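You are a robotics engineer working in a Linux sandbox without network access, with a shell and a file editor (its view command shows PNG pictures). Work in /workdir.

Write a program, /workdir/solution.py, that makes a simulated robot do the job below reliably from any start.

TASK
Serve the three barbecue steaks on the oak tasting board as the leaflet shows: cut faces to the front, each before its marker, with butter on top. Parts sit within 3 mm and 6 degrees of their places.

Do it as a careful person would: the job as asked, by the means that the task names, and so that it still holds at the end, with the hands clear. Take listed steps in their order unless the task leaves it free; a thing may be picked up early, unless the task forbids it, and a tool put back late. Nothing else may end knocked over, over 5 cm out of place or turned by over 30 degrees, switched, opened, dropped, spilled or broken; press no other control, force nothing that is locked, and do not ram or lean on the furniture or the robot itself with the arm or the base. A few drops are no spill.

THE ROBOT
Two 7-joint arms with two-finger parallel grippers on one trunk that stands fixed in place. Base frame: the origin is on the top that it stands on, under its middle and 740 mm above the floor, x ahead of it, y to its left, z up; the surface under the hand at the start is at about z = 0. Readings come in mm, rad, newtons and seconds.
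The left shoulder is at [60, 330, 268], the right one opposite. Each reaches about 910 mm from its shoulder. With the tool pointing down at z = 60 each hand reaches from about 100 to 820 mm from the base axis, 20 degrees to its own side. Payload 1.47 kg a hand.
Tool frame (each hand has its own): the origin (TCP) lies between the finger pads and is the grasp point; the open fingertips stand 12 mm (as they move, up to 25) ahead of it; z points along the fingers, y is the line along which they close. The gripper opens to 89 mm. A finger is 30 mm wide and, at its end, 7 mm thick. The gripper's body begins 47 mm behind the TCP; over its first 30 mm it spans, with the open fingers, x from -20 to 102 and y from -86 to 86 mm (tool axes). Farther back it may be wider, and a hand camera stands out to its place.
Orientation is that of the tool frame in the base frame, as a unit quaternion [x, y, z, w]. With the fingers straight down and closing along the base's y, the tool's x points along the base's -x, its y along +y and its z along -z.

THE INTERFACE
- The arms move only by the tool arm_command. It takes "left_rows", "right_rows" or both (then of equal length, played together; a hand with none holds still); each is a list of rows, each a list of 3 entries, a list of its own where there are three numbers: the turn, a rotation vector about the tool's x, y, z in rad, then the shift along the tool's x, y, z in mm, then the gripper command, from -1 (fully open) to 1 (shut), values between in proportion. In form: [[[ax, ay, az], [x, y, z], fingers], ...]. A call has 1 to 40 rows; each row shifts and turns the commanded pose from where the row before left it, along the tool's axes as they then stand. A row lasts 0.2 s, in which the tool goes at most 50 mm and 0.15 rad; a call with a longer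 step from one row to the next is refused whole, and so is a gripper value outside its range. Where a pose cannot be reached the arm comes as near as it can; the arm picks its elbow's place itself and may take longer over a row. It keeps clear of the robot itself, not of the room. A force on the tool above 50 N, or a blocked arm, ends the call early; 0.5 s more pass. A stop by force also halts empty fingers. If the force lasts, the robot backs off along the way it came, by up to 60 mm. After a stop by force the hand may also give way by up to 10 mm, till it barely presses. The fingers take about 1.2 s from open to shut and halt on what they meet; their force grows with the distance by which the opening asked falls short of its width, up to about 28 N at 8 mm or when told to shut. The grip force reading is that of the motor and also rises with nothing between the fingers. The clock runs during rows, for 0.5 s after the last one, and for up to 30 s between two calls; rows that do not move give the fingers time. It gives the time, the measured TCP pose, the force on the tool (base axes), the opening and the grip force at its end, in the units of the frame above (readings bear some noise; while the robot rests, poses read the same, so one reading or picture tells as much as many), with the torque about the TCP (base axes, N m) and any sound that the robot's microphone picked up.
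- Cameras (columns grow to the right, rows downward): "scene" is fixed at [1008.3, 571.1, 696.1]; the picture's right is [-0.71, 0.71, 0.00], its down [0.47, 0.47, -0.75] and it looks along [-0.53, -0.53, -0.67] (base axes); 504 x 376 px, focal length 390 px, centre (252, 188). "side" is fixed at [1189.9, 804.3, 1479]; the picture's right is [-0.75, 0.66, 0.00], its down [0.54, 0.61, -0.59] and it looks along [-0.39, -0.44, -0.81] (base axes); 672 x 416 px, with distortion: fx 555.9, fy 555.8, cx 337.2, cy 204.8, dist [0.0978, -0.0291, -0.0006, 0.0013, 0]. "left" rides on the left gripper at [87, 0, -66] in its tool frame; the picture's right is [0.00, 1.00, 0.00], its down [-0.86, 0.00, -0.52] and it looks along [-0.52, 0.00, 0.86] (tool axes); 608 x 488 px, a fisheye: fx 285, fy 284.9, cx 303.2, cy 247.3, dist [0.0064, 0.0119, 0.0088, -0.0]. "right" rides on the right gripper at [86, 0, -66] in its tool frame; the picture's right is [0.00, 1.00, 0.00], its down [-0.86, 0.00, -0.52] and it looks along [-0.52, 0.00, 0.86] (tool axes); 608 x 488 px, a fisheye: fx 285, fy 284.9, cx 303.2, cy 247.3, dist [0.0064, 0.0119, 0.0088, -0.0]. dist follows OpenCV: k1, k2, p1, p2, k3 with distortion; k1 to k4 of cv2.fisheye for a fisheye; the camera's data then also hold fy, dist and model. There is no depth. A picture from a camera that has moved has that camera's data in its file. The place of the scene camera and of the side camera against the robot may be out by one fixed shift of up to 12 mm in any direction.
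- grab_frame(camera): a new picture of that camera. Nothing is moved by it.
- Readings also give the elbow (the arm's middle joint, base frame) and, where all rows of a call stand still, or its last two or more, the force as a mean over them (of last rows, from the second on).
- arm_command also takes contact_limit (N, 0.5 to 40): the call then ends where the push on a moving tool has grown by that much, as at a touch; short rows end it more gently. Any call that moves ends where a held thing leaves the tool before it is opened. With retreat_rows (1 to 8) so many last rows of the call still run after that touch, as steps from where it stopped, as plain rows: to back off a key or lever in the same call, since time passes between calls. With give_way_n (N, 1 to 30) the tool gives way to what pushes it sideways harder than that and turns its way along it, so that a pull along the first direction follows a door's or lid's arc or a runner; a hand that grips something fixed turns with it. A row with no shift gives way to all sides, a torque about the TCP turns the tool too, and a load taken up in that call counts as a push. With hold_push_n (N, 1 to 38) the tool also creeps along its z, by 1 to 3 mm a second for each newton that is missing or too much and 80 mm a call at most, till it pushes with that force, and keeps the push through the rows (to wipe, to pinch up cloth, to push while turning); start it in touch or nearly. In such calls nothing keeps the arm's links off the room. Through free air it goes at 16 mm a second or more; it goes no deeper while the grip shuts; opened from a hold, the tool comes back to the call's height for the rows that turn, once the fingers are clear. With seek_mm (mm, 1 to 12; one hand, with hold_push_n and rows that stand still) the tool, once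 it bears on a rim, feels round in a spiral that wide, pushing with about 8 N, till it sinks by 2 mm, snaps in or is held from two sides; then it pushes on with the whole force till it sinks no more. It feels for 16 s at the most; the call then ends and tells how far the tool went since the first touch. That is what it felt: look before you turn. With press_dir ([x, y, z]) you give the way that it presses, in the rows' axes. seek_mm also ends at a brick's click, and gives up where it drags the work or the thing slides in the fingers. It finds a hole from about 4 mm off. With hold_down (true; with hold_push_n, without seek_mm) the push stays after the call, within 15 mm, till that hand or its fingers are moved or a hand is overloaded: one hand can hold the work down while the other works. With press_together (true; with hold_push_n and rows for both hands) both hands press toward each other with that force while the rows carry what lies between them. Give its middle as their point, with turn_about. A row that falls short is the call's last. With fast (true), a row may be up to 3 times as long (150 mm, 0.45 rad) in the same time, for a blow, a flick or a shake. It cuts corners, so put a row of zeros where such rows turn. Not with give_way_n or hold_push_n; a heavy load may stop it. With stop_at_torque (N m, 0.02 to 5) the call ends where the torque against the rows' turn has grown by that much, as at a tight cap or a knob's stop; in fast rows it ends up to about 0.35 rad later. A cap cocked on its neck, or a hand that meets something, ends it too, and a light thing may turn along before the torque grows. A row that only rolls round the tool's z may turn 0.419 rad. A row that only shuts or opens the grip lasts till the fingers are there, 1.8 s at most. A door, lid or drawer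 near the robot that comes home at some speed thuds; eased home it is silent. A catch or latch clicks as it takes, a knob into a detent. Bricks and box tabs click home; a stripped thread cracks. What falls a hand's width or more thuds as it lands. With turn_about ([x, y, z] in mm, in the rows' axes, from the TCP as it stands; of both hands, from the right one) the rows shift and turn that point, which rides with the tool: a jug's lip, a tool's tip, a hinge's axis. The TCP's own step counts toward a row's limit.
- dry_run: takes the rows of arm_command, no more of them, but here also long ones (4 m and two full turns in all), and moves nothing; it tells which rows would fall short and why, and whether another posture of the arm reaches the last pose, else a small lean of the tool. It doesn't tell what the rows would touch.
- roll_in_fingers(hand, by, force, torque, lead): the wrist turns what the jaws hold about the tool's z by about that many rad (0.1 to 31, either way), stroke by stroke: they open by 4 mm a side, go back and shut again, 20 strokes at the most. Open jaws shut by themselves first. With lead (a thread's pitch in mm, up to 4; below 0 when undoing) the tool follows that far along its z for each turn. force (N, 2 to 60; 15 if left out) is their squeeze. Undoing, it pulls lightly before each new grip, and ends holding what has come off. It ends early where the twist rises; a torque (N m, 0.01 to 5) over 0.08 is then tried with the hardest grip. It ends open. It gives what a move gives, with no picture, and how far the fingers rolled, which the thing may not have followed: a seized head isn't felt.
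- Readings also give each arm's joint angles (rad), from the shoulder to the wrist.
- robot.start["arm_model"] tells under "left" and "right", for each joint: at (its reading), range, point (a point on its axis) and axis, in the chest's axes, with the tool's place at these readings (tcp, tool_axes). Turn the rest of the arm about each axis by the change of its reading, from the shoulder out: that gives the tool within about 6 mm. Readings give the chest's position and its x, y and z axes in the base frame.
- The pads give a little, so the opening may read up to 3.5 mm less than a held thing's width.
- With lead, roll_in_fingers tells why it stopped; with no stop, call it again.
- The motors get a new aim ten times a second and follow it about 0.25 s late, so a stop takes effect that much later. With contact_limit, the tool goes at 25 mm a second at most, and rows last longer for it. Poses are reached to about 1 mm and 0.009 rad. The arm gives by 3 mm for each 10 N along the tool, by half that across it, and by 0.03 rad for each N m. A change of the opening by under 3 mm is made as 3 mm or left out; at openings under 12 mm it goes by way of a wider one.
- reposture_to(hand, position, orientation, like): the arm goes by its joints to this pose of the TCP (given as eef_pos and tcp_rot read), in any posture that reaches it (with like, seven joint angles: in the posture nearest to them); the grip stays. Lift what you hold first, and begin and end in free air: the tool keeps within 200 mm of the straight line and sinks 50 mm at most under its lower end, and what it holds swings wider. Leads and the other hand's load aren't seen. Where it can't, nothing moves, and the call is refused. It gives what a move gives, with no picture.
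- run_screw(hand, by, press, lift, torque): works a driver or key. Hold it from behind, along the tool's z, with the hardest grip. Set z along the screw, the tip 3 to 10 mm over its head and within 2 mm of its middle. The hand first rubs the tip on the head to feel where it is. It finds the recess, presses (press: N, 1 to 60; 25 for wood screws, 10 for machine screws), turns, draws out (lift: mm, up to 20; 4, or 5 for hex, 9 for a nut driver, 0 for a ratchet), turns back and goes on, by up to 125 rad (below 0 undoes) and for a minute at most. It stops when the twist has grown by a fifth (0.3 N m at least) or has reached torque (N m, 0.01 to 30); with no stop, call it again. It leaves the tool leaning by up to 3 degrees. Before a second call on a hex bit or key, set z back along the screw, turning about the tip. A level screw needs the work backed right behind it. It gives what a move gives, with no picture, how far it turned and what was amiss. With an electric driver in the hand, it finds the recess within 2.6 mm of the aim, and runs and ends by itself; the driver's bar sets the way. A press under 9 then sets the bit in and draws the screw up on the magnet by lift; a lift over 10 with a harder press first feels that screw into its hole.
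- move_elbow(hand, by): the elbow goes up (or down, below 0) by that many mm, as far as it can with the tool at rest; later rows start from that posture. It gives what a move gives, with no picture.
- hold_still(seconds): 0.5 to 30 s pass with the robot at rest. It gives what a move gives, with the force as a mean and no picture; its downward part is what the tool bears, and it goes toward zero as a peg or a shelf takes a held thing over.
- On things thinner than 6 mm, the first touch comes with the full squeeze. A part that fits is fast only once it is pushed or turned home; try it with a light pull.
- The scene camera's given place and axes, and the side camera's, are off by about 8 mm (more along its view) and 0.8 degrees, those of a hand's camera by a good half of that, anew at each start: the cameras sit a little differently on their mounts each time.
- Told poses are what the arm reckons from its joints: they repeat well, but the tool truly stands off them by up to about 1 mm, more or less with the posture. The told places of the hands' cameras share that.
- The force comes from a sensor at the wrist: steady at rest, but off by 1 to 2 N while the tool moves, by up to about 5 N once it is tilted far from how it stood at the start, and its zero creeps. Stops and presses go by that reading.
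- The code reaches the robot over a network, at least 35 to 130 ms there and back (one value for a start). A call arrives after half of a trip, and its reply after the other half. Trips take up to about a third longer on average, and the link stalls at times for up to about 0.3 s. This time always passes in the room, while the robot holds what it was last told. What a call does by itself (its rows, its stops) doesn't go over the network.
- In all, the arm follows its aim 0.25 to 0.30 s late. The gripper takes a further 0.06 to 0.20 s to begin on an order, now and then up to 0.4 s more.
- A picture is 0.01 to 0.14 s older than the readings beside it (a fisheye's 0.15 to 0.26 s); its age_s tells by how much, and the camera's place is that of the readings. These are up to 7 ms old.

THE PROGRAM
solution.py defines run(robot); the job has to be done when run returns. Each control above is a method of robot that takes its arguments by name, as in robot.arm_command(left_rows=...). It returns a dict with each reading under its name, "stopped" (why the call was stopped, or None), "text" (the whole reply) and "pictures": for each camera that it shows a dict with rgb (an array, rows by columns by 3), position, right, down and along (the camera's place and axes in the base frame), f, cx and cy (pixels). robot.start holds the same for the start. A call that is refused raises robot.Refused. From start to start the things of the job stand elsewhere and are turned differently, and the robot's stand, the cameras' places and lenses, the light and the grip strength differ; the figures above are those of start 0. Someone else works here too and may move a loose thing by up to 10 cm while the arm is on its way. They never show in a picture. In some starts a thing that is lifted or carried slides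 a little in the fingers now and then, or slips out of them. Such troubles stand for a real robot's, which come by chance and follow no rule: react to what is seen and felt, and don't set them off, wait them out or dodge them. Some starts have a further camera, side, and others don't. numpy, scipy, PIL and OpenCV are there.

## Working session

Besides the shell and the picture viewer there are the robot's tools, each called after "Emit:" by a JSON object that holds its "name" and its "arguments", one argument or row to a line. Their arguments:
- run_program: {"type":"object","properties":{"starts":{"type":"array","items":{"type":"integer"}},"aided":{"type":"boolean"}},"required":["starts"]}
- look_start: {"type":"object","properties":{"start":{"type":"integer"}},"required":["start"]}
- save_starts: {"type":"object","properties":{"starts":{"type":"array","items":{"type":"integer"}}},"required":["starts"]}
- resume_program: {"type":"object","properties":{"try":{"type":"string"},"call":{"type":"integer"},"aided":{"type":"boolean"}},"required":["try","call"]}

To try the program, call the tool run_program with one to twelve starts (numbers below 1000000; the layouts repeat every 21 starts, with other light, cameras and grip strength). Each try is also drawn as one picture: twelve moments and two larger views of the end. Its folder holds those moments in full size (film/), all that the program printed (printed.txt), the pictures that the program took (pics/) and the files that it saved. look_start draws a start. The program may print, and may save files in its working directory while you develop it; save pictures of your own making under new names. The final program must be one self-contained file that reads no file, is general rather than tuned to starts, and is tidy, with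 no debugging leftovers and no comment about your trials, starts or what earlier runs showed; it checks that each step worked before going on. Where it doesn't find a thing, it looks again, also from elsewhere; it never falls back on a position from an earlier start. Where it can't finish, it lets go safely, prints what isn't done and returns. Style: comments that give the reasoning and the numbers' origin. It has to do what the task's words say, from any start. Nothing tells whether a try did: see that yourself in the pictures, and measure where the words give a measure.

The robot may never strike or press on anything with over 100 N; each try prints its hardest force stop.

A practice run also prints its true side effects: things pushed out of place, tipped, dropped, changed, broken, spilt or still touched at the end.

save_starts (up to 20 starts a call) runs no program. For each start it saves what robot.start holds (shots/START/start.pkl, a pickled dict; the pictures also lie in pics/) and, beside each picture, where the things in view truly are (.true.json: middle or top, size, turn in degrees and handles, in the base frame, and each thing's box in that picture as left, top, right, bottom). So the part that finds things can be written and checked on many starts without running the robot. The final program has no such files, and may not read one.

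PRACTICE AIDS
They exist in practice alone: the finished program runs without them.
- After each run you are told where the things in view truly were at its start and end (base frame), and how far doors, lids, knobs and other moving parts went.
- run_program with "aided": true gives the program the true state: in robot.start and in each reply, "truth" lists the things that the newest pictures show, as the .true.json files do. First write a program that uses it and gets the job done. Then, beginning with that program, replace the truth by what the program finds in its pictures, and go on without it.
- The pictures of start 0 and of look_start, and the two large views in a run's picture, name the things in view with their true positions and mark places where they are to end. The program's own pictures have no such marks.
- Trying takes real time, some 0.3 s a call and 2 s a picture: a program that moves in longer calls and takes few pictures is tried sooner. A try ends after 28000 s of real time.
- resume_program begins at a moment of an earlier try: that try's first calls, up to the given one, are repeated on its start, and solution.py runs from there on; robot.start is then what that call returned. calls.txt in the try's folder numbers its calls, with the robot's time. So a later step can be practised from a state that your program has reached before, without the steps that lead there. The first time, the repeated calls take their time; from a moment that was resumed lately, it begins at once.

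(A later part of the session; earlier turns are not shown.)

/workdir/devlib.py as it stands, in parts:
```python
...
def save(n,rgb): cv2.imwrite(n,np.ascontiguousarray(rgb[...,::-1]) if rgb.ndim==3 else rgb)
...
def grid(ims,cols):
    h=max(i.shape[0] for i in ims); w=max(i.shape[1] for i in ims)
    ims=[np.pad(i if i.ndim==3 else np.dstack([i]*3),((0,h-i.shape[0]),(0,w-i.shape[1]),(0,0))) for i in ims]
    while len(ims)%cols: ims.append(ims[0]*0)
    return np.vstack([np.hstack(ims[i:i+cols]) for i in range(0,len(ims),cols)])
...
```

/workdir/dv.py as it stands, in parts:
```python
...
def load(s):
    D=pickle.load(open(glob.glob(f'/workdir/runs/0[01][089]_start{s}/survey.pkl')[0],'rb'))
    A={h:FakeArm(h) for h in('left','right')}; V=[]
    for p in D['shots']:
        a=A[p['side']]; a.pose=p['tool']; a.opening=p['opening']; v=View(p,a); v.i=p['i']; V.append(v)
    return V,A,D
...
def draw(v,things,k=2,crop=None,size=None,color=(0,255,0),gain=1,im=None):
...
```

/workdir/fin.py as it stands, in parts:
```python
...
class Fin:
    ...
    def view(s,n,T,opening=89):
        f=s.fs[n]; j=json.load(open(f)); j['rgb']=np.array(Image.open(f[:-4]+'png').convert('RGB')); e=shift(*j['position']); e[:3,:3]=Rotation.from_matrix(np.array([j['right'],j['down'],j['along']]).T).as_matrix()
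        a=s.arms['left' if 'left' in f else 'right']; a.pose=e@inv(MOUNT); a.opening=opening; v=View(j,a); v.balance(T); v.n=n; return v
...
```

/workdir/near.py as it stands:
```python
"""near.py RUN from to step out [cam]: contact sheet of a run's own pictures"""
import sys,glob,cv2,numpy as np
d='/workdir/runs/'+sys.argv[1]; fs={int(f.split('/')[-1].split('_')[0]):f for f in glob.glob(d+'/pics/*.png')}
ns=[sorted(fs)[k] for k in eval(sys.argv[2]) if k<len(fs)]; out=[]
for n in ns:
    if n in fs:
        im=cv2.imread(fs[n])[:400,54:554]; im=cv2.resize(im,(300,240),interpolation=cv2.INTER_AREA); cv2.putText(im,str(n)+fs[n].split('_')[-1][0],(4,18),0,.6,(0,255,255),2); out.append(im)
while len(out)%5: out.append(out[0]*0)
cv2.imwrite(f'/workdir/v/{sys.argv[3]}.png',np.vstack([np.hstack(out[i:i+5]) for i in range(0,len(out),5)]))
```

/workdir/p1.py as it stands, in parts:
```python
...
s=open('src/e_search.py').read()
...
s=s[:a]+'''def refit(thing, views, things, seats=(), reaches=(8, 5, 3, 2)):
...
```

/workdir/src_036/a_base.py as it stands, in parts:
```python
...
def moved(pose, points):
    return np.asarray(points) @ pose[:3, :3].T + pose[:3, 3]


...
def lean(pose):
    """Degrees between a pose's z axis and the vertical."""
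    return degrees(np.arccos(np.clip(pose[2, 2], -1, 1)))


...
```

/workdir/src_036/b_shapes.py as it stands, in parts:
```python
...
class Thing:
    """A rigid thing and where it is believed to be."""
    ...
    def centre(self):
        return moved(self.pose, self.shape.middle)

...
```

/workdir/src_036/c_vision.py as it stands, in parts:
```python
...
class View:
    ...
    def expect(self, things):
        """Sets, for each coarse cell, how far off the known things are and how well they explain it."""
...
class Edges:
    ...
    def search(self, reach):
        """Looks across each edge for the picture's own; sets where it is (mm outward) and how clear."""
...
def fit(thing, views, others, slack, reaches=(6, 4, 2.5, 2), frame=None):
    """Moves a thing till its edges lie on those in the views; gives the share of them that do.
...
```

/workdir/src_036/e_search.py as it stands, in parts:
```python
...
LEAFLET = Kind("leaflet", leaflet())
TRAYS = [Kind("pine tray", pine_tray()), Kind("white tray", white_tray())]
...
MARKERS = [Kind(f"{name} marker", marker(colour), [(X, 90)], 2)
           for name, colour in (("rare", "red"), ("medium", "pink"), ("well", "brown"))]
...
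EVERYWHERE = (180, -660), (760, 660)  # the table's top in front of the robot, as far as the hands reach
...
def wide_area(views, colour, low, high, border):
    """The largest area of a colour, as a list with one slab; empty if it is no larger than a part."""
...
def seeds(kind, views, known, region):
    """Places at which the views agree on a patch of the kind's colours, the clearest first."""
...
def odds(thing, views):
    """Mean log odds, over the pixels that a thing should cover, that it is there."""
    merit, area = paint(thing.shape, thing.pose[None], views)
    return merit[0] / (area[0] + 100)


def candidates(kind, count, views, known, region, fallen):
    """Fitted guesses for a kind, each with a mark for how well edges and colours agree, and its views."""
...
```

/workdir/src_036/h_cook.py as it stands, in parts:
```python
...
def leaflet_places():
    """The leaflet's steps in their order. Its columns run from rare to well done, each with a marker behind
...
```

View /workdir/v/e362.png

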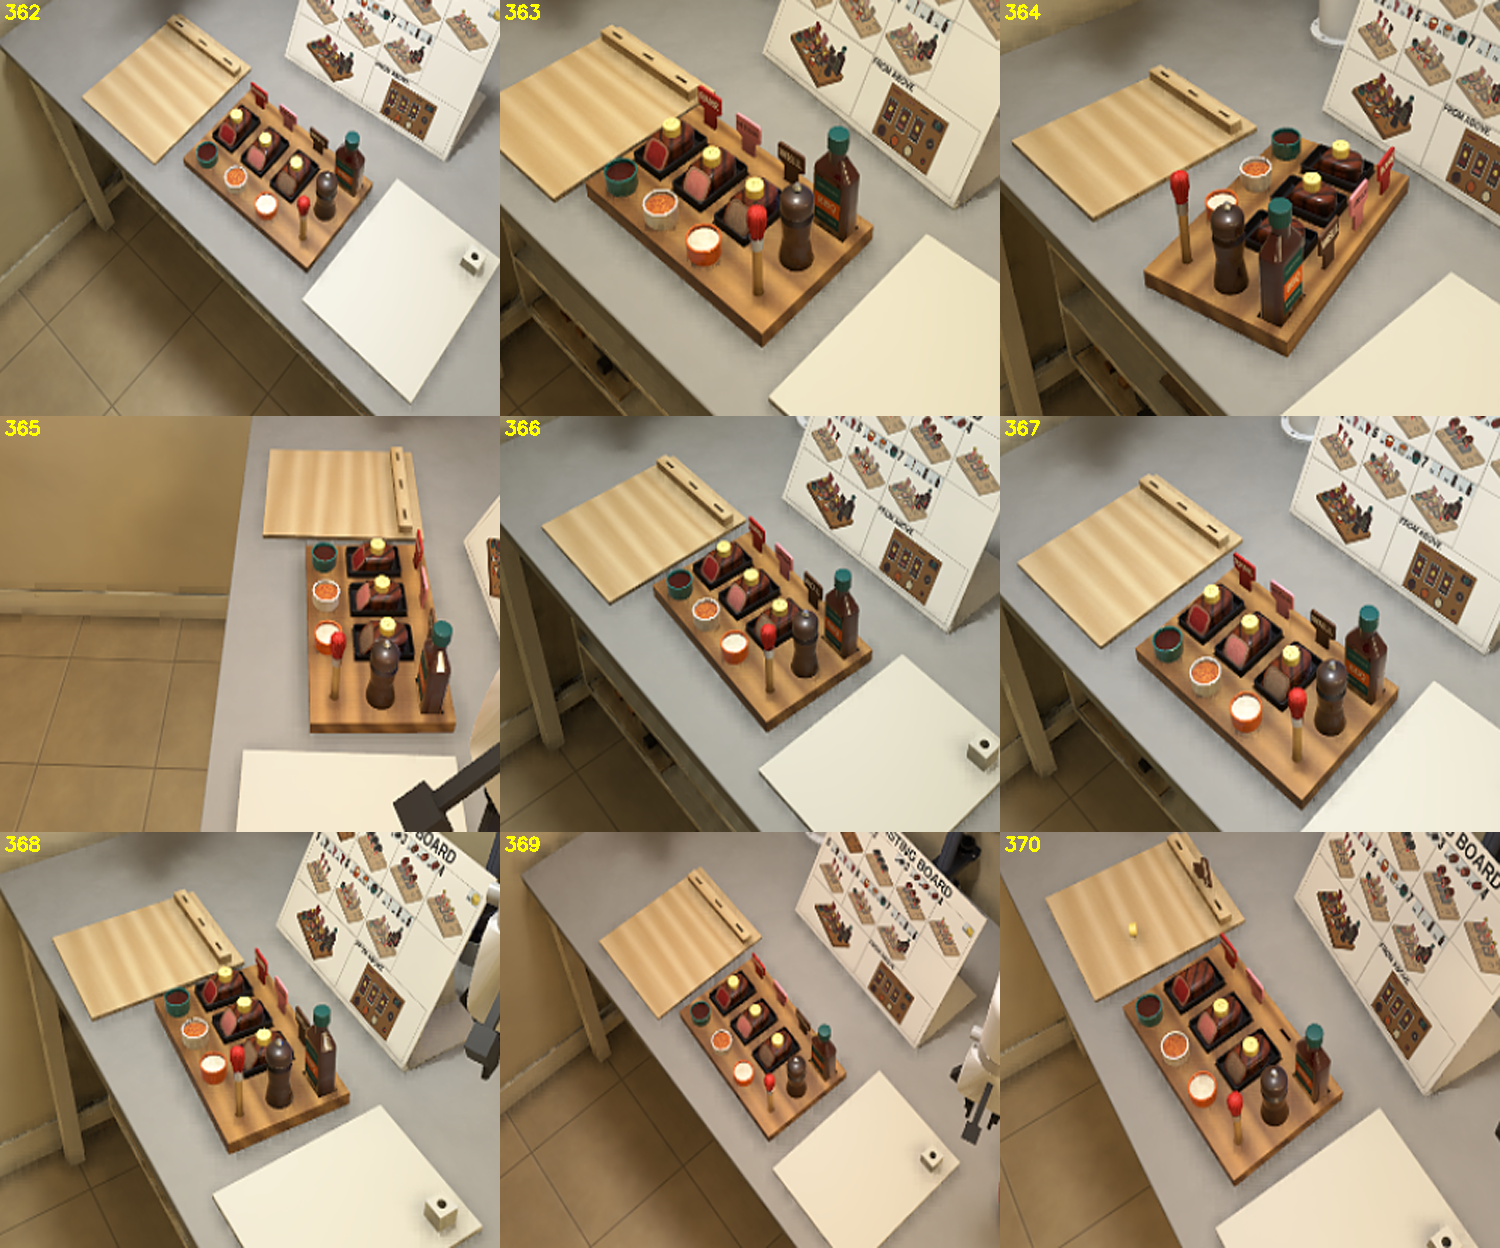

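View /workdir/runs/038_start370/film.png

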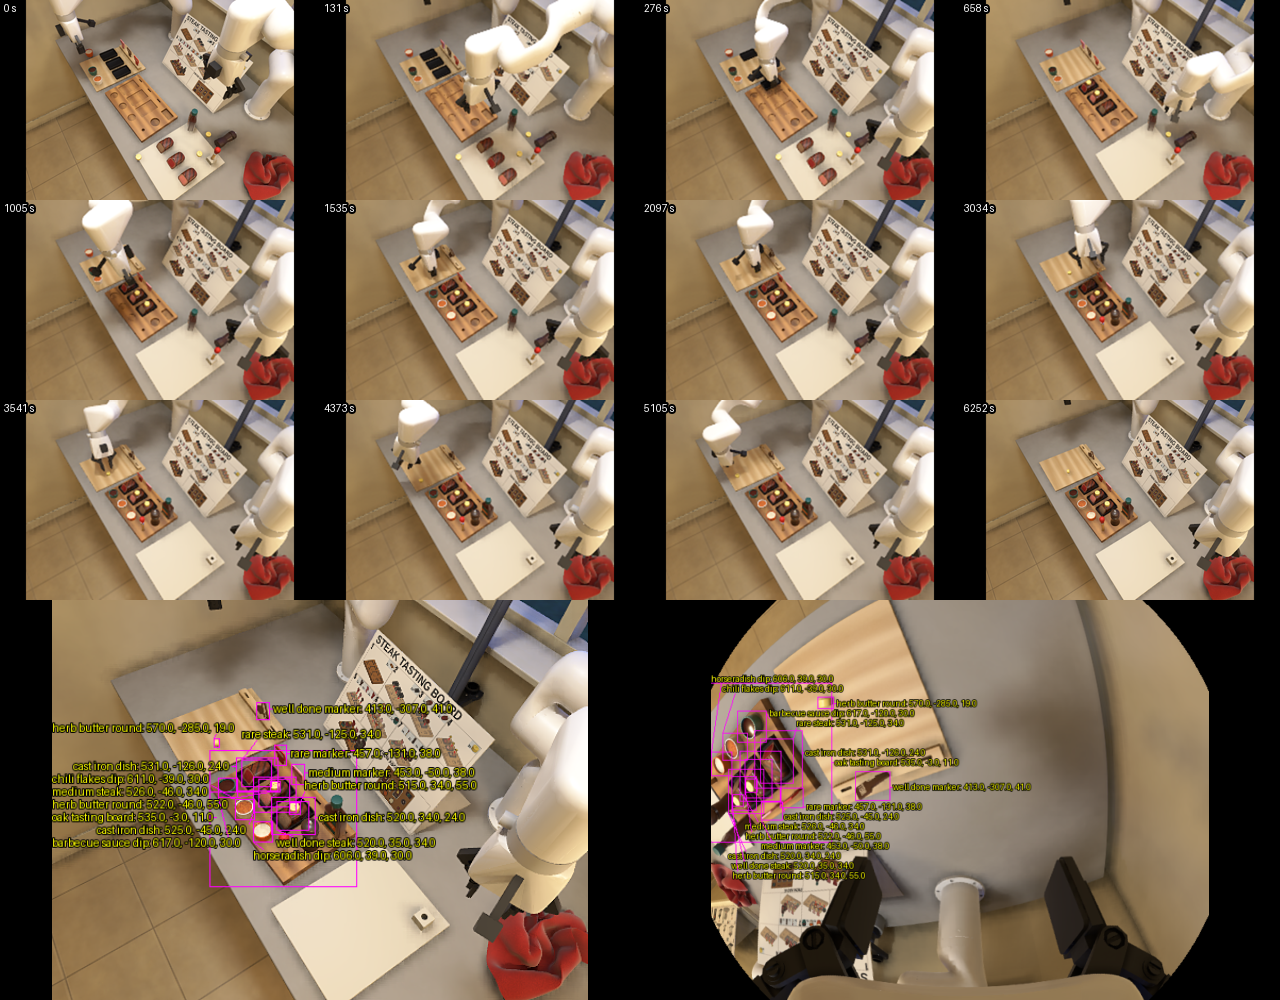

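```bash
cd /workdir && export OMP_NUM_THREADS=1 OPENBLAS_NUM_THREADS=1 && cat tall.py; grep -n "def brush" -A12 src/b_shapes.py; grep -n "RIMS" -B1 -A6 src/b_shapes.py | head -40; python - <<'E'
import glob,json
d='/workdir/runs/038_start370'
T={int(l.split()[0]):l.split()[1] for l in open(d+'/calls.txt') if l[0].isdigit()}
fs=sorted((int(f.split('/')[-1].split('_')[0]),f) for f in glob.glob(d+'/pics/*.json'))
for k,(n,f) in enumerate(fs):
    if 75<=k<=215:
        j=json.load(open(f)); print(f"{k}:{n}{f.split('_')[-1][0]}",[round(x) for x in j['position']],end=' | ')
E
```

```text
"""free fits of bottle, mill and brush in the last four pictures of a run, in the board's frame"""
from rd import *
import json,types
from PIL import Image
ends={l.split()[0]:eval(l.split()[1]) for l in open('/workdir/ends.txt')}
for s in sys.argv[1:]:
    d=glob.glob(f'/workdir/runs/*_start{s}')[-1]; fs=sorted(glob.glob(d+'/pics/*.json'),key=lambda f:int(f.split('/')[-1].split('_')[0]))[-4:]; b=ends[s]
    B=Thing('board',BOARD,shift(b[0],b[1],0)@about(Z,b[3])); P=[Thing(p.kind.name,p.kind,B.pose@p.pose) for p in leaflet_places()]; T=[slab('table',oblong(1400,1400,0),-30,0),B]+P; V=[]
    for f in fs:
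        j=json.load(open(f)); j['rgb']=np.array(Image.open(f[:-4]+'png').convert('RGB')); e=shift(*j['position']); e[:3,:3]=Rotation.from_matrix(np.array([j['right'],j['down'],j['along']]).T).as_matrix()
        a=types.SimpleNamespace(pose=e@inv(MOUNT),load=None,opening=89,mount=MOUNT); v=View(j,a); v.balance(T)
        for _ in range(3):
            best=(0,None)
            for x,y in itertools.product((0,-8,8),repeat=2) if _==0 else [(0,0)]:
                g=Thing('board',BOARD,shift(x,y)@B.pose); sh=fit(g,[v],[t for t in T if t is not B],(8,8,6,1,1,1),(12,9,6,4,3,2,2) if _==0 else (3,2,2)); best=max(best,(sh,g.pose),key=lambda q:q[0])
            v.tool=B.pose@inv(best[1])@v.tool; v.hand.pose=v.tool
        if best[0]>.5: V.append(v)
    o=[]
    for t in P[15:]:
        g=Thing(t.name,t.shape,t.pose); sh=fit(g,V,[x for x in T if x is not t],(5,5,5,8,8,8),(6,4,3,2,2)); o.append(f'{t.name} {t.shape.off(g.pose,t.pose)[0]:.1f} mm {t.shape.off(g.pose,t.pose)[1]:.1f} deg ({sh:.2f})')
    print(s,len(V),'views:',' | '.join(o),flush=True)
136:def brush():
137-    return [turned("bristle", (97, 14.7), (114, 22), (125.5, 22.3), (129, 16.8)),
138-            turned("white", (83, 14.7), (97, 14.7)), turned("handle", (0, 8.5), (1.8, 11.8), (83, 11.8))]
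139-
140-
141-def gripper(opening):
142-    """The hand in its tool frame, sized after the robot's description and the hand's own pictures: pads first,
143-    then links and body, last what its own camera never sees."""
144-    tip, inner = fingertip(opening), opening / 2
145-    pads, links = [], []
146-    for side in (1, -1):
147-        pads += [block("hand", (-15.5, 15.5), (side * inner, side * (inner + 7.5)), (tip - 9, tip)),
148-                 block("hand", (-15.5, 15.5), (side * inner, side * (inner + 14)), (tip - 46, tip - 8))]
165-# Rims of the board's pockets, as they lie in its top; the front of the board is toward -y.
166:RIMS = [rim for x in COLUMNS for rim in (oblong(59.6, 93.6, BOARD_TOP, 0, x, 12),
167-                                         oblong(25.3, 5.3, BOARD_TOP, 0, x, 86), circle(37.7, BOARD_TOP, x, -74))]
168:RIMS += [oblong(57.7, 33.6, BOARD_TOP, 0, 124, 72), circle(43.6, BOARD_TOP, 124, 0), circle(13.6, BOARD_TOP, 124, -68)]
169-
170-
171-class Shape:
172-    """Convex pieces in one frame, with points on their common surface."""
173-
174-    def __init__(self, solids, rims=()):
75:420l [589, -182, 184] | 76:423l [495, -214, 233] | 77:431l [426, 258, 196] | 78:434l [531, 277, 121] | 79:445l [607, -89, 136] | 80:458l [621, -96, 162] | 81:461l [526, -143, 236] | 82:468l [455, 363, 191] | 83:471l [371, 395, 128] | 84:477l [393, 218, 184] | 85:480l [439, 306, 134] | 86:487l [579, 2, 157] | 87:495l [592, -5, 182] | 88:499l [509, -58, 232] | 89:503r [500, -204, 230] | 90:506r [416, -154, 182] | 91:514r [452, -58, 175] | 92:527r [452, -44, 175] | 93:530r [540, -89, 225] | 94:538r [452, -44, 175] | 95:541r [539, -89, 225] | 96:553r [451, -43, 175] | 97:556r [539, -89, 225] | 98:559r [498, -437, 230] | 99:562r [414, -486, 180] | 100:574r [446, 21, 175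] | 101:587r [445, 36, 174] | 102:590r [532, -8, 224] | 103:594l [209, 51, 265] | 104:598l [360, 50, 196] | 105:604l [324, 220, 226] | 106:611l [239, 111, 270] | 107:614l [386, 136, 271] | 108:621l [290, 165, 271] | 109:630r [487, 15, 307] | 110:633r [528, -29, 307] | 111:636r [670, -28, 306] | 112:639r [535, -54, 307] | 113:652l [455, 18, 209] | 114:655l [510, 114, 161] | 115:659l [368, 79, 270] | 116:662l [411, 101, 270] | 117:665l [535, 116, 271] | 118:668l [413, 149, 270] | 119:679r [485, 15, 307] | 120:682r [526, -28, 307] | 121:686r [668, -27, 306] | 122:692r [533, -54, 306] | 123:695r [449, -26, 172] | 124:698r [619, -50, 173] | 125:701r [538, -202, 173] | 126:704r [452, -24, 170] | 127:707r [621, -49, 169] | 128:711r [540, -200, 169] | 129:714r [450, -23, 172] | 130:717r [620, -46, 172] | 131:720r [540, -198, 172] | 132:723r [668, -412, 199] | 133:726r [726, -333, 150] | 134:734r [687, -115, 143] | 135:742r [702, -114, 153] | 136:745r [659, -202, 203] | 137:748r [667, -339, 199] | 138:751r [728, -262, 149] | 139:758r [679, -18, 145] | 140:767r [693, -13, 154] | 141:770r [672, -108, 204] | 142:774r [609, -567, 192] | 143:777r [683, -501, 142] | 144:788r [673, 64, 144] | 145:800r [687, 68, 154] | 146:803r [667, -29, 204] | 147:806r [485, 16, 307] | 148:809r [527, -27, 306] | 149:812r [668, -26, 306] | 150:815r [534, -54, 307] | 151:819r [448, -21, 173] | 152:822r [618, -45, 173] | 153:825r [538, -197, 173] | 154:828r [586, -196, 232] | 155:831r [606, -99, 182] | 156:839r [601, -266, 118] | 157:851r [617, -266, 144] | 158:857r [567, -351, 194] | 159:860r [459, -49, 175] | 160:864r [627, -84, 175] | 161:867r [538, -230, 174] | 162:870r [567, -351, 191] | 163:873r [616, -266, 141] | 164:886r [593, -103, 158] | 165:894r [608, -99, 183] | 166:897r [587, -194, 233] | 167:900r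 [587, -194, 232] | 168:903r [608, -98, 182] | 169:910r [626, -266, 116] | 170:923r [641, -266, 142] | 171:926r [591, -351, 193] | 172:929r [459, -49, 174] | 173:932r [627, -84, 175] | 174:935r [537, -230, 175] | 175:941r [589, -351, 191] | 176:944r [640, -266, 143] | 177:959r [593, -103, 156] | 178:970r [608, -98, 181] | 179:974r [587, -194, 231] | 180:981r [487, 14, 306] | 181:984r [528, -28, 306] | 182:987r [670, -28, 307] | 183:993r [535, -55, 307] | 184:996r [447, -20, 172] | 185:999r [617, -44, 173] | 186:1002r [537, -196, 174] | 187:1005r [586, -197, 232] | 188:1008r [608, -100, 182] | 189:1015r [626, -265, 117] | 190:1024r [641, -266, 141] | 191:1027r [591, -351, 190] | 192:1030r [457, -49, 174] | 193:1033r [626, -84, 174] | 194:1036r [538, -230, 174] | 195:1043r [596, -349, 194] | 196:1046r [641, -262, 144] | 197:1057r [594, -103, 157] | 198:1069r [608, -99, 182] | 199:1072r [587, -195, 231] | 200:1075r [589, -193, 232] | 201:1078r [607, -97, 182] | 202:1090r [626, -266, 117] | 203:1102r [640, -266, 144] | 204:1105r [591, -350, 193] | 205:1108r [460, -50, 175] | 206:1111r [627, -83, 174] | 207:1114r [537, -230, 174] | 208:1117r [591, -350, 193] | 209:1120r [641, -264, 144] | 210:1131r [593, -104, 158] | 211:1143r [608, -98, 181] | 212:1147r [588, -195, 232] | 213:1150r [487, 16, 307] | 214:1153r [528, -28, 307] | 215:1156r [670, -27, 307] | 
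```

```bash
cd /workdir && export OMP_NUM_THREADS=1 OPENBLAS_NUM_THREADS=1 && python near.py 038_start370 "list(range(98,113))+list(range(119,124))" a370; cat > t74.py <<'E'
exec(open('tall.py').read().split("    o=[]")[0]+'''    t=P[17]
    for vs in [V]+[[v for v in V if v is not w] for w in V]:
        g=Thing(t.name,t.shape,t.pose); sh=fit(g,vs,[x for x in T if x is not t],(5,5,5,8,8,8),(6,4,3,2,2)); print(s,len(vs),moved(inv(t.pose),g.centre)-t.shape.middle,round(lean(g.pose),1),round(sh,2))
    g=Thing(t.name,t.shape,t.pose); sh=fit(g,V,[x for x in T if x is not t],(.5,.5,.1,2,2,2),(3,2,2)); print(' seated',moved(inv(t.pose),g.centre)-t.shape.middle,round(sh,2))
    ims+=[draw(v,[t],4,t,370) for v in V]
'''.replace('ims+=','IMS+='),globals().update(IMS=[]) or globals())
save('v/b364.png',grid(IMS,4))
E
python t74.py 364 369
```

```text
364 4 [ 1.57 -0.63 -2.92] 1.0 0.53
364 3 [ 0.23 -0.3   0.  ] 0.6 0.2
364 3 [ 1.5  -0.44 -2.78] 1.0 0.55
364 3 [ 1.57 -0.63 -2.92] 1.0 0.53
364 3 [ 1.57 -0.63 -2.92] 1.0 0.54
 seated [ 0.15 -0.24 -0.  ] 0.49
369 4 [ 2.13 -0.76 -1.81] 0.3 0.58
369 3 [ 0.13 -0.48 -0.  ] 0.3 0.21
369 3 [ 2.13 -0.76 -1.81] 0.3 0.6
369 3 [ 2.13 -0.76 -1.81] 0.3 0.58
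369 3 [ 1.87 -0.7  -2.21] 1.1 0.61
 seated [ 0.11 -0.13  0.  ] 0.54
```

View /workdir/v/a370.png

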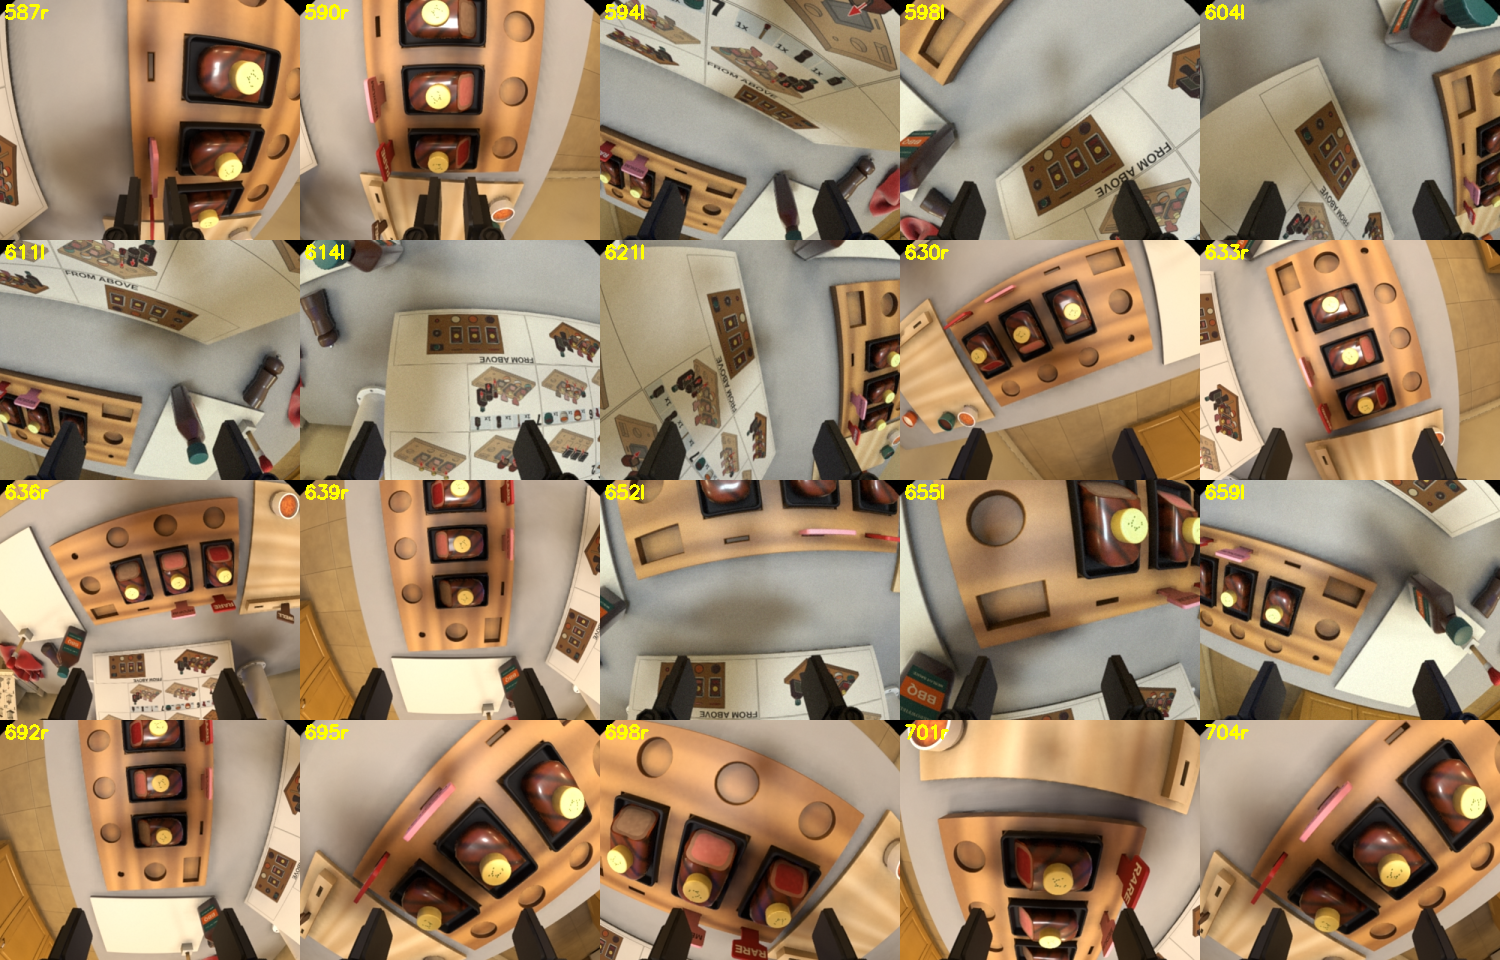

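View /workdir/v/b364.png

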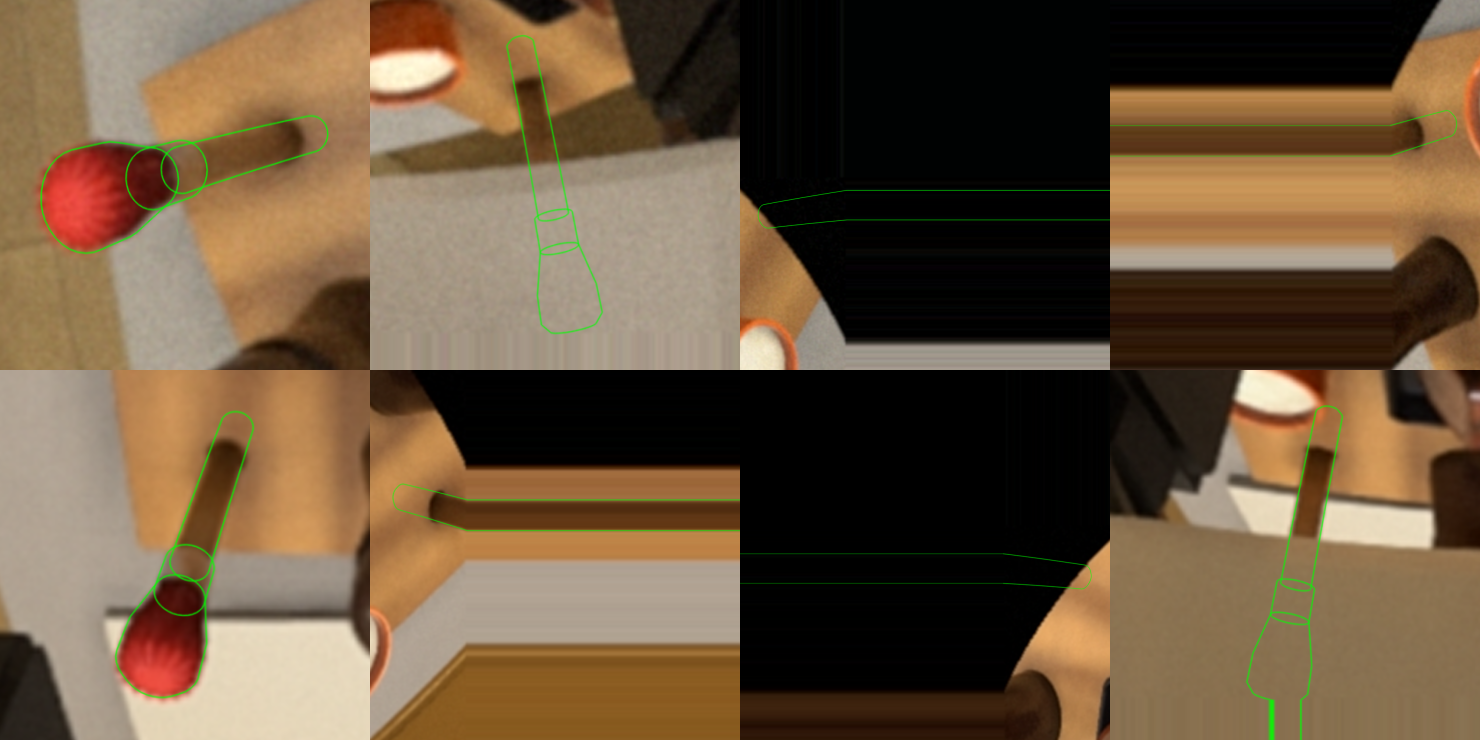

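```bash
cd /workdir && export OMP_NUM_THREADS=1 OPENBLAS_NUM_THREADS=1 && cat > t75.py <<'E'
from fin import *
F=Fin('038_start370',(535,-3,94))
V=[F.view(n,[F.table]) for n in F.ns[:16]]
for v in V: v.expect([])
T=wide_area(V[:8],'table',-30,0,0)+[F.board]
for v in V: v.expect(T)
T+=wide_area(V,'cloth',0,60,18)
kinds=[LEAFLET,*TRAYS]+[p.kind for p in leaflet_places()]
found=search([k for k in kinds if k not in MARKERS],V,T)
print([(t.name,t.centre.round()) for t in found]); print(found[0].pose)
K=T+found
for v in V: v.expect(K)
for k in MARKERS:
    print(k.name,[s.round().tolist() for s in seeds(k,V,K,EVERYWHERE)[:15]])
    for m,t,n in sorted(candidates(k,15,V,K,EVERYWHERE,False),key=lambda g:-g[0]): print('  ',round(m,2),round(odds(t,n),2),t.centre.round(),round(lean(t.pose)))
pickle.dump([(t.name,t.pose,t.shape.corners if t.name in('table','cloth') else None) for t in K],open('v/k370.pkl','wb'))
E
time python t75.py
```

```text
[('leaflet', array([206.,  19., 143.])), ('pine tray', array([ 530., -319.,   12.])), ('white tray', array([529., 321.,  18.])), ('dish', array([ 512., -240.,   18.])), ('dish', array([ 512., -400.,   17.])), ('dish', array([ 512., -320.,   17.])), ('medium steak', array([550., 400.,  25.])), ('rare steak', array([550., 320.,  25.])), ('well steak', array([550., 240.,  25.])), ('butter', array([675., 222.,  16.])), ('butter', array([449., 353.,  17.])), ('butter', array([353., 302.,   7.])), ('bottle', array([395., 224.,  77.])), ('mill', array([304., 366.,  21.])), ('brush', array([424., 400.,  73.])), ('horseradish dip', array([ 600., -475.,   16.])), ('barbecue dip', array([ 641., -322.,   24.])), ('chili dip', array([ 642., -250.,   23.]))]
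[[  0.02  -1.    -0.   279.64]
 [  1.     0.02   0.01  16.69]
 [ -0.01  -0.     1.     2.  ]
 [  0.     0.     0.     1.  ]]
rare marker [[412.0, -240.0, 31.0], [416.0, -396.0, 63.0]]
   0.79 1.06 [ 414. -239.   43.] 2
   0.79 1.05 [ 414. -239.   43.] 2
   0.69 0.41 [ 415. -399.   42.] 1
   0.68 0.38 [ 415. -399.   42.] 1
medium marker [[416.0, -396.0, 63.0], [416.0, -240.0, 63.0]]
   1.01 2.04 [ 415. -399.   42.] 1
   1.0 2.0 [ 415. -399.   42.] 1
well marker [[536.0, 124.0, 28.0], [408.0, -324.0, 31.0], [620.0, -36.0, 28.0], [616.0, 44.0, 28.0], [472.0, 160.0, 6.0], [448.0, 128.0, 28.0], [548.0, 60.0, 28.0], [648.0, -348.0, 15.0]]
   0.79 1.24 [ 415. -319.   44.] 1
   0.79 1.2 [ 415. -319.   44.] 1
real	0m52.761s
user	0m52.019s
sys	0m0.170s
```

```bash
cd /workdir && cat src/f_plan.py; grep -n "def leaflet" -A10 src/b_shapes.py; grep -n "def marker" -A10 src/b_shapes.py;  grep -n "def pine_tray" -A10 src/b_shapes.py; grep -n "class Thing" -A25 src/b_shapes.py
```

```text
# ---------------------------------------------------------------- planning

class Relief:
    """Heights of everything on the table, widened by 2, 8 and 16 mm for three grades of clearance."""

    CELL, LOW, HIGH = 2, np.array([100, -800]), np.array([800, 800])

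    def __init__(self, things):
        grid = np.mgrid[self.LOW[0]:self.HIGH[0]:self.CELL, self.LOW[1]:self.HIGH[1]:self.CELL].transpose(1, 2, 0)
        heights = np.zeros(grid.shape[:2], np.float32)
        for thing in things:
            if thing.name != "table":
                low, high = np.sort(self.cells(moved(thing.pose, thing.shape.corners)), axis=0)[[0, -1]]
                window = np.s_[low[0]:high[0] + 1, low[1]:high[1] + 1]
                tops = ground(grid[window].reshape(-1, 2), [thing]).reshape(heights[window].shape)
                heights[window] = np.maximum(heights[window], tops)
        self.heights = {radius: cv2.dilate(heights, cv2.getStructuringElement(cv2.MORPH_ELLIPSE, (radius + 1,) * 2))
                        for radius in (0, 2, 8, 16)}

    def cells(self, points):
        return ((np.clip(points[..., :2], self.LOW, self.HIGH - self.CELL) - self.LOW) / self.CELL + 0.5).astype(int)

    def under(self, points, radius):
        cells = self.cells(points)
        return self.heights[radius][cells[..., 0], cells[..., 1]]

    def room(self, poses, points, radius):
        """For each pose, how far the lowest of the points that ride on it is above the relief."""
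        poses = np.float32(poses)
        placed = np.float32(points) @ poses[:, :3, :3].transpose(0, 2, 1) + poses[:, None, :3, 3]
        return (placed[..., 2] - self.under(placed, radius)).min(1)


@lru_cache(maxsize=None)
def hand_points(opening):
    """Points on the edges of the finger pads, and points on the rest of the hand."""
    def wire(solids, spacing):
        return np.vstack([np.linspace(a, b, ceil(norm(a - b) / spacing) + 1)
                          for solid in solids for a, b in solid.edges])

    solids = gripper(opening)
    rest = np.vstack([wire(solids[4:-1], 14)] + [solid.skin(18) for solid in solids[4:]])
    return np.unique(wire(solids[:4], 5), axis=0), rest[np.unique(rest // 6, axis=0, return_index=True)[1]]


class Grip:
    """A way to hold a part: between which faces (axis, width), where, and how far the fingertips may go past that."""

    def __init__(self, axis, width, height, depths, shut=None, cost=0.0, thin=False):
        self.axis, self.width, self.centre, self.depths, self.cost = axis, width, height * Z, depths, cost
        self.thin = thin  # the pads only get at a narrow edge: with their tips, or with a corner if the hand leans
        self.soft = shut is not None
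        self.shut = shut if self.soft else max(width - 8, 0)  # 8 mm short of the width gives the full squeeze
        self.wide = max(width + 10, 16)

    def holds(self, opening):
        """Whether an opening shows that the jaws have halted on the part; the pads give by a few mm."""
        return (self.shut + 0.6 if self.soft else self.width - 2.5) < opening < self.width + 3

    def tools(self, both_ways):
        """Tool poses in the part's frame, pitched and shifted in steps, each with a cost for being unusual."""
        base, poses, costs = turn(swing(Y, self.axis)), [], []
        flips = (0, 180) if both_ways or self.axis is Z else (0,)
        sides = (0, -10, 10, -15, 15) if self.thin else (0, -5, 5, -10, 10)
        for flip, pitch, side, depth in itertools.product(flips, range(-180, 180, 15), sides, self.depths):
            poses.append(shift(*self.centre) @ base @ about(Z, flip) @ about(Y, pitch) @ DOWN
                         @ shift(side, 0, depth - fingertip(self.width)))
            costs.append(self.cost + abs(side) / 10 + self.depths.index(depth) / 2)
        return np.array(poses), np.array(costs)


# A deep grip lets a part slide a long way before it is lost, but the fingertips have to stay above the pocket or
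# the dish's rim when the part is seated. Steak and butter dent from 7 N on, so the jaws are asked for only a little
# less than their width, which squeezes them with about 5 N. The later grips serve for parts that lie on their side
# or upside down, and for butter that stands out of a pocket by only 4 mm.
GRIPS = {DISH: [Grip(X, 58, 14, (5, 3, 1)), Grip(X, 58, 5, (5, 3, 1), cost=1.5)],
         BUTTER: [Grip(X, 24, 6, (3.5, 1.5, -0.5), shut=21), Grip(X, 24, 6, (-3, -4), shut=21, cost=8, thin=True)],
         BOTTLE: [Grip(Y, 32, 77, (9, 4, 0)), Grip(X, 56, 49, (11, 7, 4), cost=0.7),
                  Grip(X, 56, 76, (11, 7, 4), cost=0.7), Grip(X, 56, 16, (11, 7, 4), cost=1.5)],
         MILL: [Grip(X, 38, 74, (12, 6)), Grip(X, 37, 49, (12, 8, 5), cost=0.3), Grip(X, 38, 91, (12, 8, 5), cost=1),
                Grip(X, 42, 12, (12, 8, 5), cost=1)],
         BRUSH: [Grip(X, 22, 118, (22, 14, 6)), Grip(X, 12, 62, (5, 3), cost=1)],
         **{kind: [Grip(X, 44, 20, (4.5, 2.5, 0.5), shut=41.4), Grip(Y, 73, 2, (10, 7, 4), shut=70.4, cost=3)]
            for kind in STEAKS},
         **{kind: [Grip(Y, 4, 42, (14, 6, -1)), Grip(Y, 4, 12, (4,), cost=2),
                   Grip(X, 46, 52, (8, 0), cost=2, thin=True), Grip(X, 24, 20, (0,), cost=3, thin=True),
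                   Grip(X, 24, 7, (0,), cost=4, thin=True), Grip(Z, 64, 32, (0, -3), cost=4, thin=True)]
            for kind in MARKERS},
         **{kind: [Grip(X, 44, 23, (12, 9, 6))] for kind in DIPS}}


class Holds:
    """All ways to hold a part at any of some poses, with what they cost for leaning and for coming near things."""

    def __init__(self, kind, poses, others, lean_cost=0.5, alike=True):
        self.poses = np.array(poses)
        around = Relief(others)
        beside = Relief(others + [Thing(kind.name, kind, poses[0])]) if alike else around
        self.rise = 50 if np.ptp(moved(poses[0], kind.corners)[:, 2]) < 70 else 80
        self.styles, tools, costs = [], [], []
        for grip in GRIPS[kind]:
            local, unusual = grip.tools(kind.fold == 1)
            self.styles += [(grip, tool) for tool in local]
            tools.append(self.poses @ local[:, None])
            tilt = np.degrees(np.arccos(np.clip(-tools[-1][..., 2, 2], -1, 1)))
            cost = np.where(tilt < 62, unusual[:, None] / 2 + lean_cost * (tilt / 20 + (tilt / 50) ** 2), np.inf)
            (pads, rest), (shut_pads, _) = hand_points(grip.wide), hand_points(grip.width)
            # The first four clearances are a must; the last two, which are wider, are only worth a little.
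            for relief, points, radius, need, price in (
                    (around, shut_pads, 2, 0.7, np.inf), (beside, pads, 2, 0.7, np.inf), (around, rest, 8, 5, np.inf),
                    (beside, rest, 0, 3, np.inf), (around, pads, 8, 0.7, 0.4), (around, rest, 16, 8, 0.6)):
                still = np.isfinite(cost)
                cost[still] += np.where(relief.room(tools[-1][still], points, radius) > need, 0, price)
            costs.append(cost)
        self.tools, self.costs, self.relief = np.vstack(tools), np.vstack(costs), around

    def best(self, arm, style):
        """The cost and the part's pose for the handiest way in which an arm can use a style."""
        least, pose = np.inf, None
        for k in np.argsort(self.costs[style]):
            cost, tool = self.costs[style, k], self.tools[style, k]
            if cost >= least:
                break
            if arm.reaches(tool) and arm.reaches(shift(z=self.rise) @ tool):
                joints = arm.posture(tool)
                cost += 0.06 * joints[6] ** 2 + max(0, 1 - arm.elbow_room(joints) / 15)
                cost += 2 * arm.shuns(tool)
                if cost < least and self.forearm_clear(arm.chain(joints)[1]):
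                    least, pose = cost, self.poses[k]
        return least, pose

    def forearm_clear(self, points):
        line = np.vstack([np.linspace(points[3], points[4], 12), points[5]])
        return self.relief.room(np.array([shift(x, y) for x in (-45, 45) for y in (-45, 45)]), line, 16).min() > 75


class Route:
    """One arm's cheapest way to take a part from one pose to another without changing its grip."""

    def __init__(self, thing, picks, places, arms, place=None):
        self.thing, self.place, self.cost = thing, place, np.inf
        bounds = picks.costs.min(1) + places.costs.min(1)
        for style in np.argsort(bounds):
            if bounds[style] + 0.3 >= self.cost:
                break
            for arm in arms:
                cost, start = picks.best(arm, style)
                more, goal = places.best(arm, style) if start is not None else (np.inf, None)
                if goal is not None:
                    cost += more + norm(start[:3, 3] - arm.shoulder) / 1000
                    if cost < self.cost:
                        self.cost, self.arm, self.start, self.goal = cost, arm, start, goal
                        self.grip, self.tool = picks.styles[style]

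    def plus(self, cost):
        self.cost += cost
        return self


def cheapest(routes):
    return min(routes, key=lambda route: route.cost)


def free_spots(kind, things, near):
    """Two level, empty places for a part, near a point; a tall part is best kept a hand's width from all else."""
    spots = np.mgrid[330:680:25, -640:641:25].reshape(2, -1).T
    relief = Relief(things)

    def round_spots(radius):
        return spots[:, None] + np.vstack([circle(2 * r, 0)[:, :2] for r in np.linspace(5, radius, ceil(radius / 20))])

    def open_within(radius):
        return relief.under(round_spots(radius), 16).max(1) < 12

    foot = round_spots(np.ptp(kind.corners, axis=0).max() / 2 + 15)
    level = relief.under(foot, 0).min(1)
    free = (relief.under(foot, 8).max(1) < level + 1) & open_within(80)
    free &= ground(round_spots(110).reshape(-1, 2), things[:1]).reshape(len(spots), -1).min(1) > -1
    # An arm has the most ways to hold a part about 480 mm from its shoulder.
    stretch = abs(np.hypot(spots[:, 0] - 60, abs(spots[:, 1]) - 330) - 480)
    cramped = sum(150 * ~open_within(radius) for radius in (105, 135)) * (kind in TALL)
    chosen = []
    for k in np.argsort(norm(spots - near[:2], axis=1) + stretch + cramped):
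        if free[k] and len(chosen) < 2 and all(norm(spots[k] - spot[:2]) > 100 for spot in chosen):
            chosen.append(np.r_[spots[k], level[k]])
    return chosen


def laid(kind, spot, attitude):
    """Poses at all headings for a part on a spot. One that will only fall into place there is let go 2 mm up."""
    corners = moved(attitude, kind.corners - kind.middle)
    height = 2 * (kind is BUTTER and lean(attitude) > 1) - corners[:, 2].min()
    flips = (0, 180) if lean(attitude) > 1 and kind.fold != 1 else (0,)
    return [shift(*spot + height * Z) @ about(Z, yaw) @ attitude @ about(Z, flip) @ shift(*-kind.middle)
            for yaw in range(0, 360, 30) for flip in flips]


REGRIP = 1.5  # what setting a part down and taking it again costs, as much as leaning the hand by 15 degrees


def detour(thing, picks, others, arms, goals=None, target=None):
    """The cheapest first leg of a way over free spots: on to the goals, or just out of the way if there are none."""
    kind, stands = thing.shape, thing.shape not in (*MARKERS, BRUSH)
    spots = free_spots(kind, others + [thing], thing.centre)
    if goals:
        spots += [spot for spot in free_spots(kind, others, target[:3, 3])
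                  if all(norm(spot - old) > 100 for old in spots)]

    def leg(start, end):
        return Route(thing, start, end, arms)

    def at(spot, attitude):
        return Holds(kind, laid(kind, spot, attitude), others, alike=False)

    def before(onward):
        """The leg that leaves the part just as the next one takes it up."""
        return leg(picks, Holds(kind, kind.equivalents(onward.start), others)).plus(onward.cost + REGRIP)

    routes = [leg(picks, picks).plus(np.inf)]
    for spot in spots:
        # Butter and steak are too low to be laid flat by a leaning hand, but they fall flat from 40 degrees.
        upright, finish = [at(spot, attitude) for attitude in kind.attitudes if stands and lean(attitude) < 60], 0
        if goals and stands:
            onward = leg(upright[0], goals)
            finish = onward.cost + REGRIP
            if finish < np.inf and kind.fold != ROUND:
                routes.append(before(onward).plus(-REGRIP))  # any other heading may need one more move
        routes += [leg(picks, landing).plus(finish + (k > 0) / 2) for k, landing in enumerate(upright)]
        for attitude in kind.attitudes:
            if lean(attitude) > 60 and (lean(thing.pose) > 60 or not stands):
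                lying, rest = at(spot, attitude), 0
                if goals:
                    onward = cheapest([leg(lying, goals)]
                                      + [leg(lying, landing).plus(finish + 0.5) for landing in upright])
                    rest = onward.cost + REGRIP
                    if rest < np.inf:
                        routes.append(before(onward))
                routes.append(leg(picks, lying).plus(rest + 3 * REGRIP))  # at a heading that may need yet another move
    if thing.fallen and cheapest(routes).cost == np.inf:
        # Set down just as it leans, it falls into one of its usual ways of lying, with room all round it.
        routes += [leg(picks, at(spot, shift(*-thing.pose[:3, 3]) @ thing.pose)).plus(50) for spot in spots]
    return cheapest(routes)


def touching(spot, attitude):
    """The tool pose in which the lowest part of the shut fingertips is at a spot."""
    tips = moved(attitude, hand_points(0)[0])
    return shift(*spot - tips[tips[:, 2] < tips[:, 2].min() + 0.5].mean(0)) @ attitude


def way_out(thing, others, arms):
    """How to slide a low part toward open ground with shut fingertips on its top: arm, tool pose and step, or None."""
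    kind, around, (pads, rest) = thing.shape, Relief(others), hand_points(0)
    skin, size = moved(thing.pose, kind.skin), kind.high - kind.low
    spots = moved(thing.pose, kind.middle + np.c_[[0, 0.2, -0.2]] * size * (size == size.max()))
    spots[:, 2] = ground(spots, [thing])
    tools = [touching(spot, about(Z, yaw) @ about(Y, pitch) @ about(Z, roll) @ DOWN) for pitch, spot, yaw, roll
             in itertools.product((0, 20, 40), spots, range(0, 360, 30), range(0, 360, 90))]
    steps = np.vstack([circle(2 * length, 0)[::2] for length in (30, 60, 90)])
    rings = thing.centre + steps[:, None] + np.vstack([circle(2 * radius, 0) for radius in (30, 50, 70, 90)])
    crowding = np.clip(around.under(rings, 8) - skin[:, 2].min(), 0, 60).mean(1)
    on_table = ground(rings.reshape(-1, 3), others[:1]).reshape(len(steps), -1).min(1) > -1
    for step in steps[on_table][np.argsort(crowding[on_table])]:
        way = np.array([shift(*share * step) for share in np.linspace(0, 1, 10)])
        room = around.room(way, skin, 0)
        for tool in tools if room.min() > min(room[0], 0) - 1.5 else ():
            if around.room(way @ tool, pads, 2).min() > 0.7 and around.room(way @ tool, rest, 8).min() > 5:
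                for arm in sorted(arms, key=lambda arm: norm(arm.shoulder - thing.centre)):
                    if all(arm.reaches(end @ tool) for end in (shift(z=30), way[0], way[-1])) and not arm.shuns(tool):
                        return arm, tool, step
    return None
250:def leaflet():
251-    return [Solid("paper", oblong(420, 2, 0), oblong(420, 2, 283, y=147))]
252-
253-
254-# Points along the leaflet's top edge and the upper halves of its sides.
255-LEAFLET_EDGES = np.vstack([np.linspace((-210, 147, 283), (210, 147, 283), 43)]
256-                          + [np.linspace((x, 73, 141), (x, 147, 283), 16) for x in (-210, 210)])
111:def marker(colour):
112-    return [plate(colour, 3.9, (36.5, 23.6), (39.6, 42.5), (42.6, 45.6), (60.8, 45.6), (63, 43.6), (64, 39.2)),
113-            plate(colour, 3.9, (0, 19.8), (3, 23.6), (37, 23.6))]
114-
115-
116-def dip(cup, filling):
117-    return [turned(cup, (9.5, 36), (12.5, 43.8), (32, 43.8)), turned(cup, (0, 32.5), (1.8, 36), (9.5, 36)),
118-            turned(filling, (32, 36), (32.2, 36), patch=True)]
119-
120-
121-def bottle():
241:def pine_tray():
242-    return [block("pine", (-119.4, 119.4), (-149.5, 149.5), (0, 8.8)),
243-            block("pine", (-110, 110), (103.3, 126.7), (8.8, 25))]
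244-
245-
246-def white_tray():
247-    return [block("tray", (-119.4, 119.4), (-149.5, 149.5), (0, 8.8)), block("tray", (64, 96), (89, 121), (8.8, 35))]
248-
249-
250-def leaflet():
251-    return [Solid("paper", oblong(420, 2, 0), oblong(420, 2, 283, y=147))]
204:class Thing:
205-    """A rigid thing and where it is believed to be."""
206-
207-    def __init__(self, name, shape, pose=None):
208-        self.name, self.shape, self.pose = name, shape, pose
209-        self.checked = UNSEEN  # how well it has been looked at since it was last touched
210-        self.fallen = False  # it was missed since it was last put down, so it may lie in any way
211-        self.fumbles = 0  # tries to take it since it was last moved
212-        self.felt = False  # for a dish: the fingers have felt which way up it lies
213-
214-    @property
215-    def centre(self):
216-        return moved(self.pose, self.shape.middle)
217-
218-    def outside(self, points):
219-        return self.shape.outside(moved(inv(self.pose), points))
220-
221-    def turn_over(self):
222-        """Takes it to lie the other way up in the same room."""
223-        self.pose = self.pose @ shift(z=self.shape.high[2]) @ about(X, 180)
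224-
225-
226-@lru_cache(maxsize=None)
227-def hand_shape(opening, seen=False):
228-    return Shape(gripper(opening)[:7 if seen else None])
229-
```

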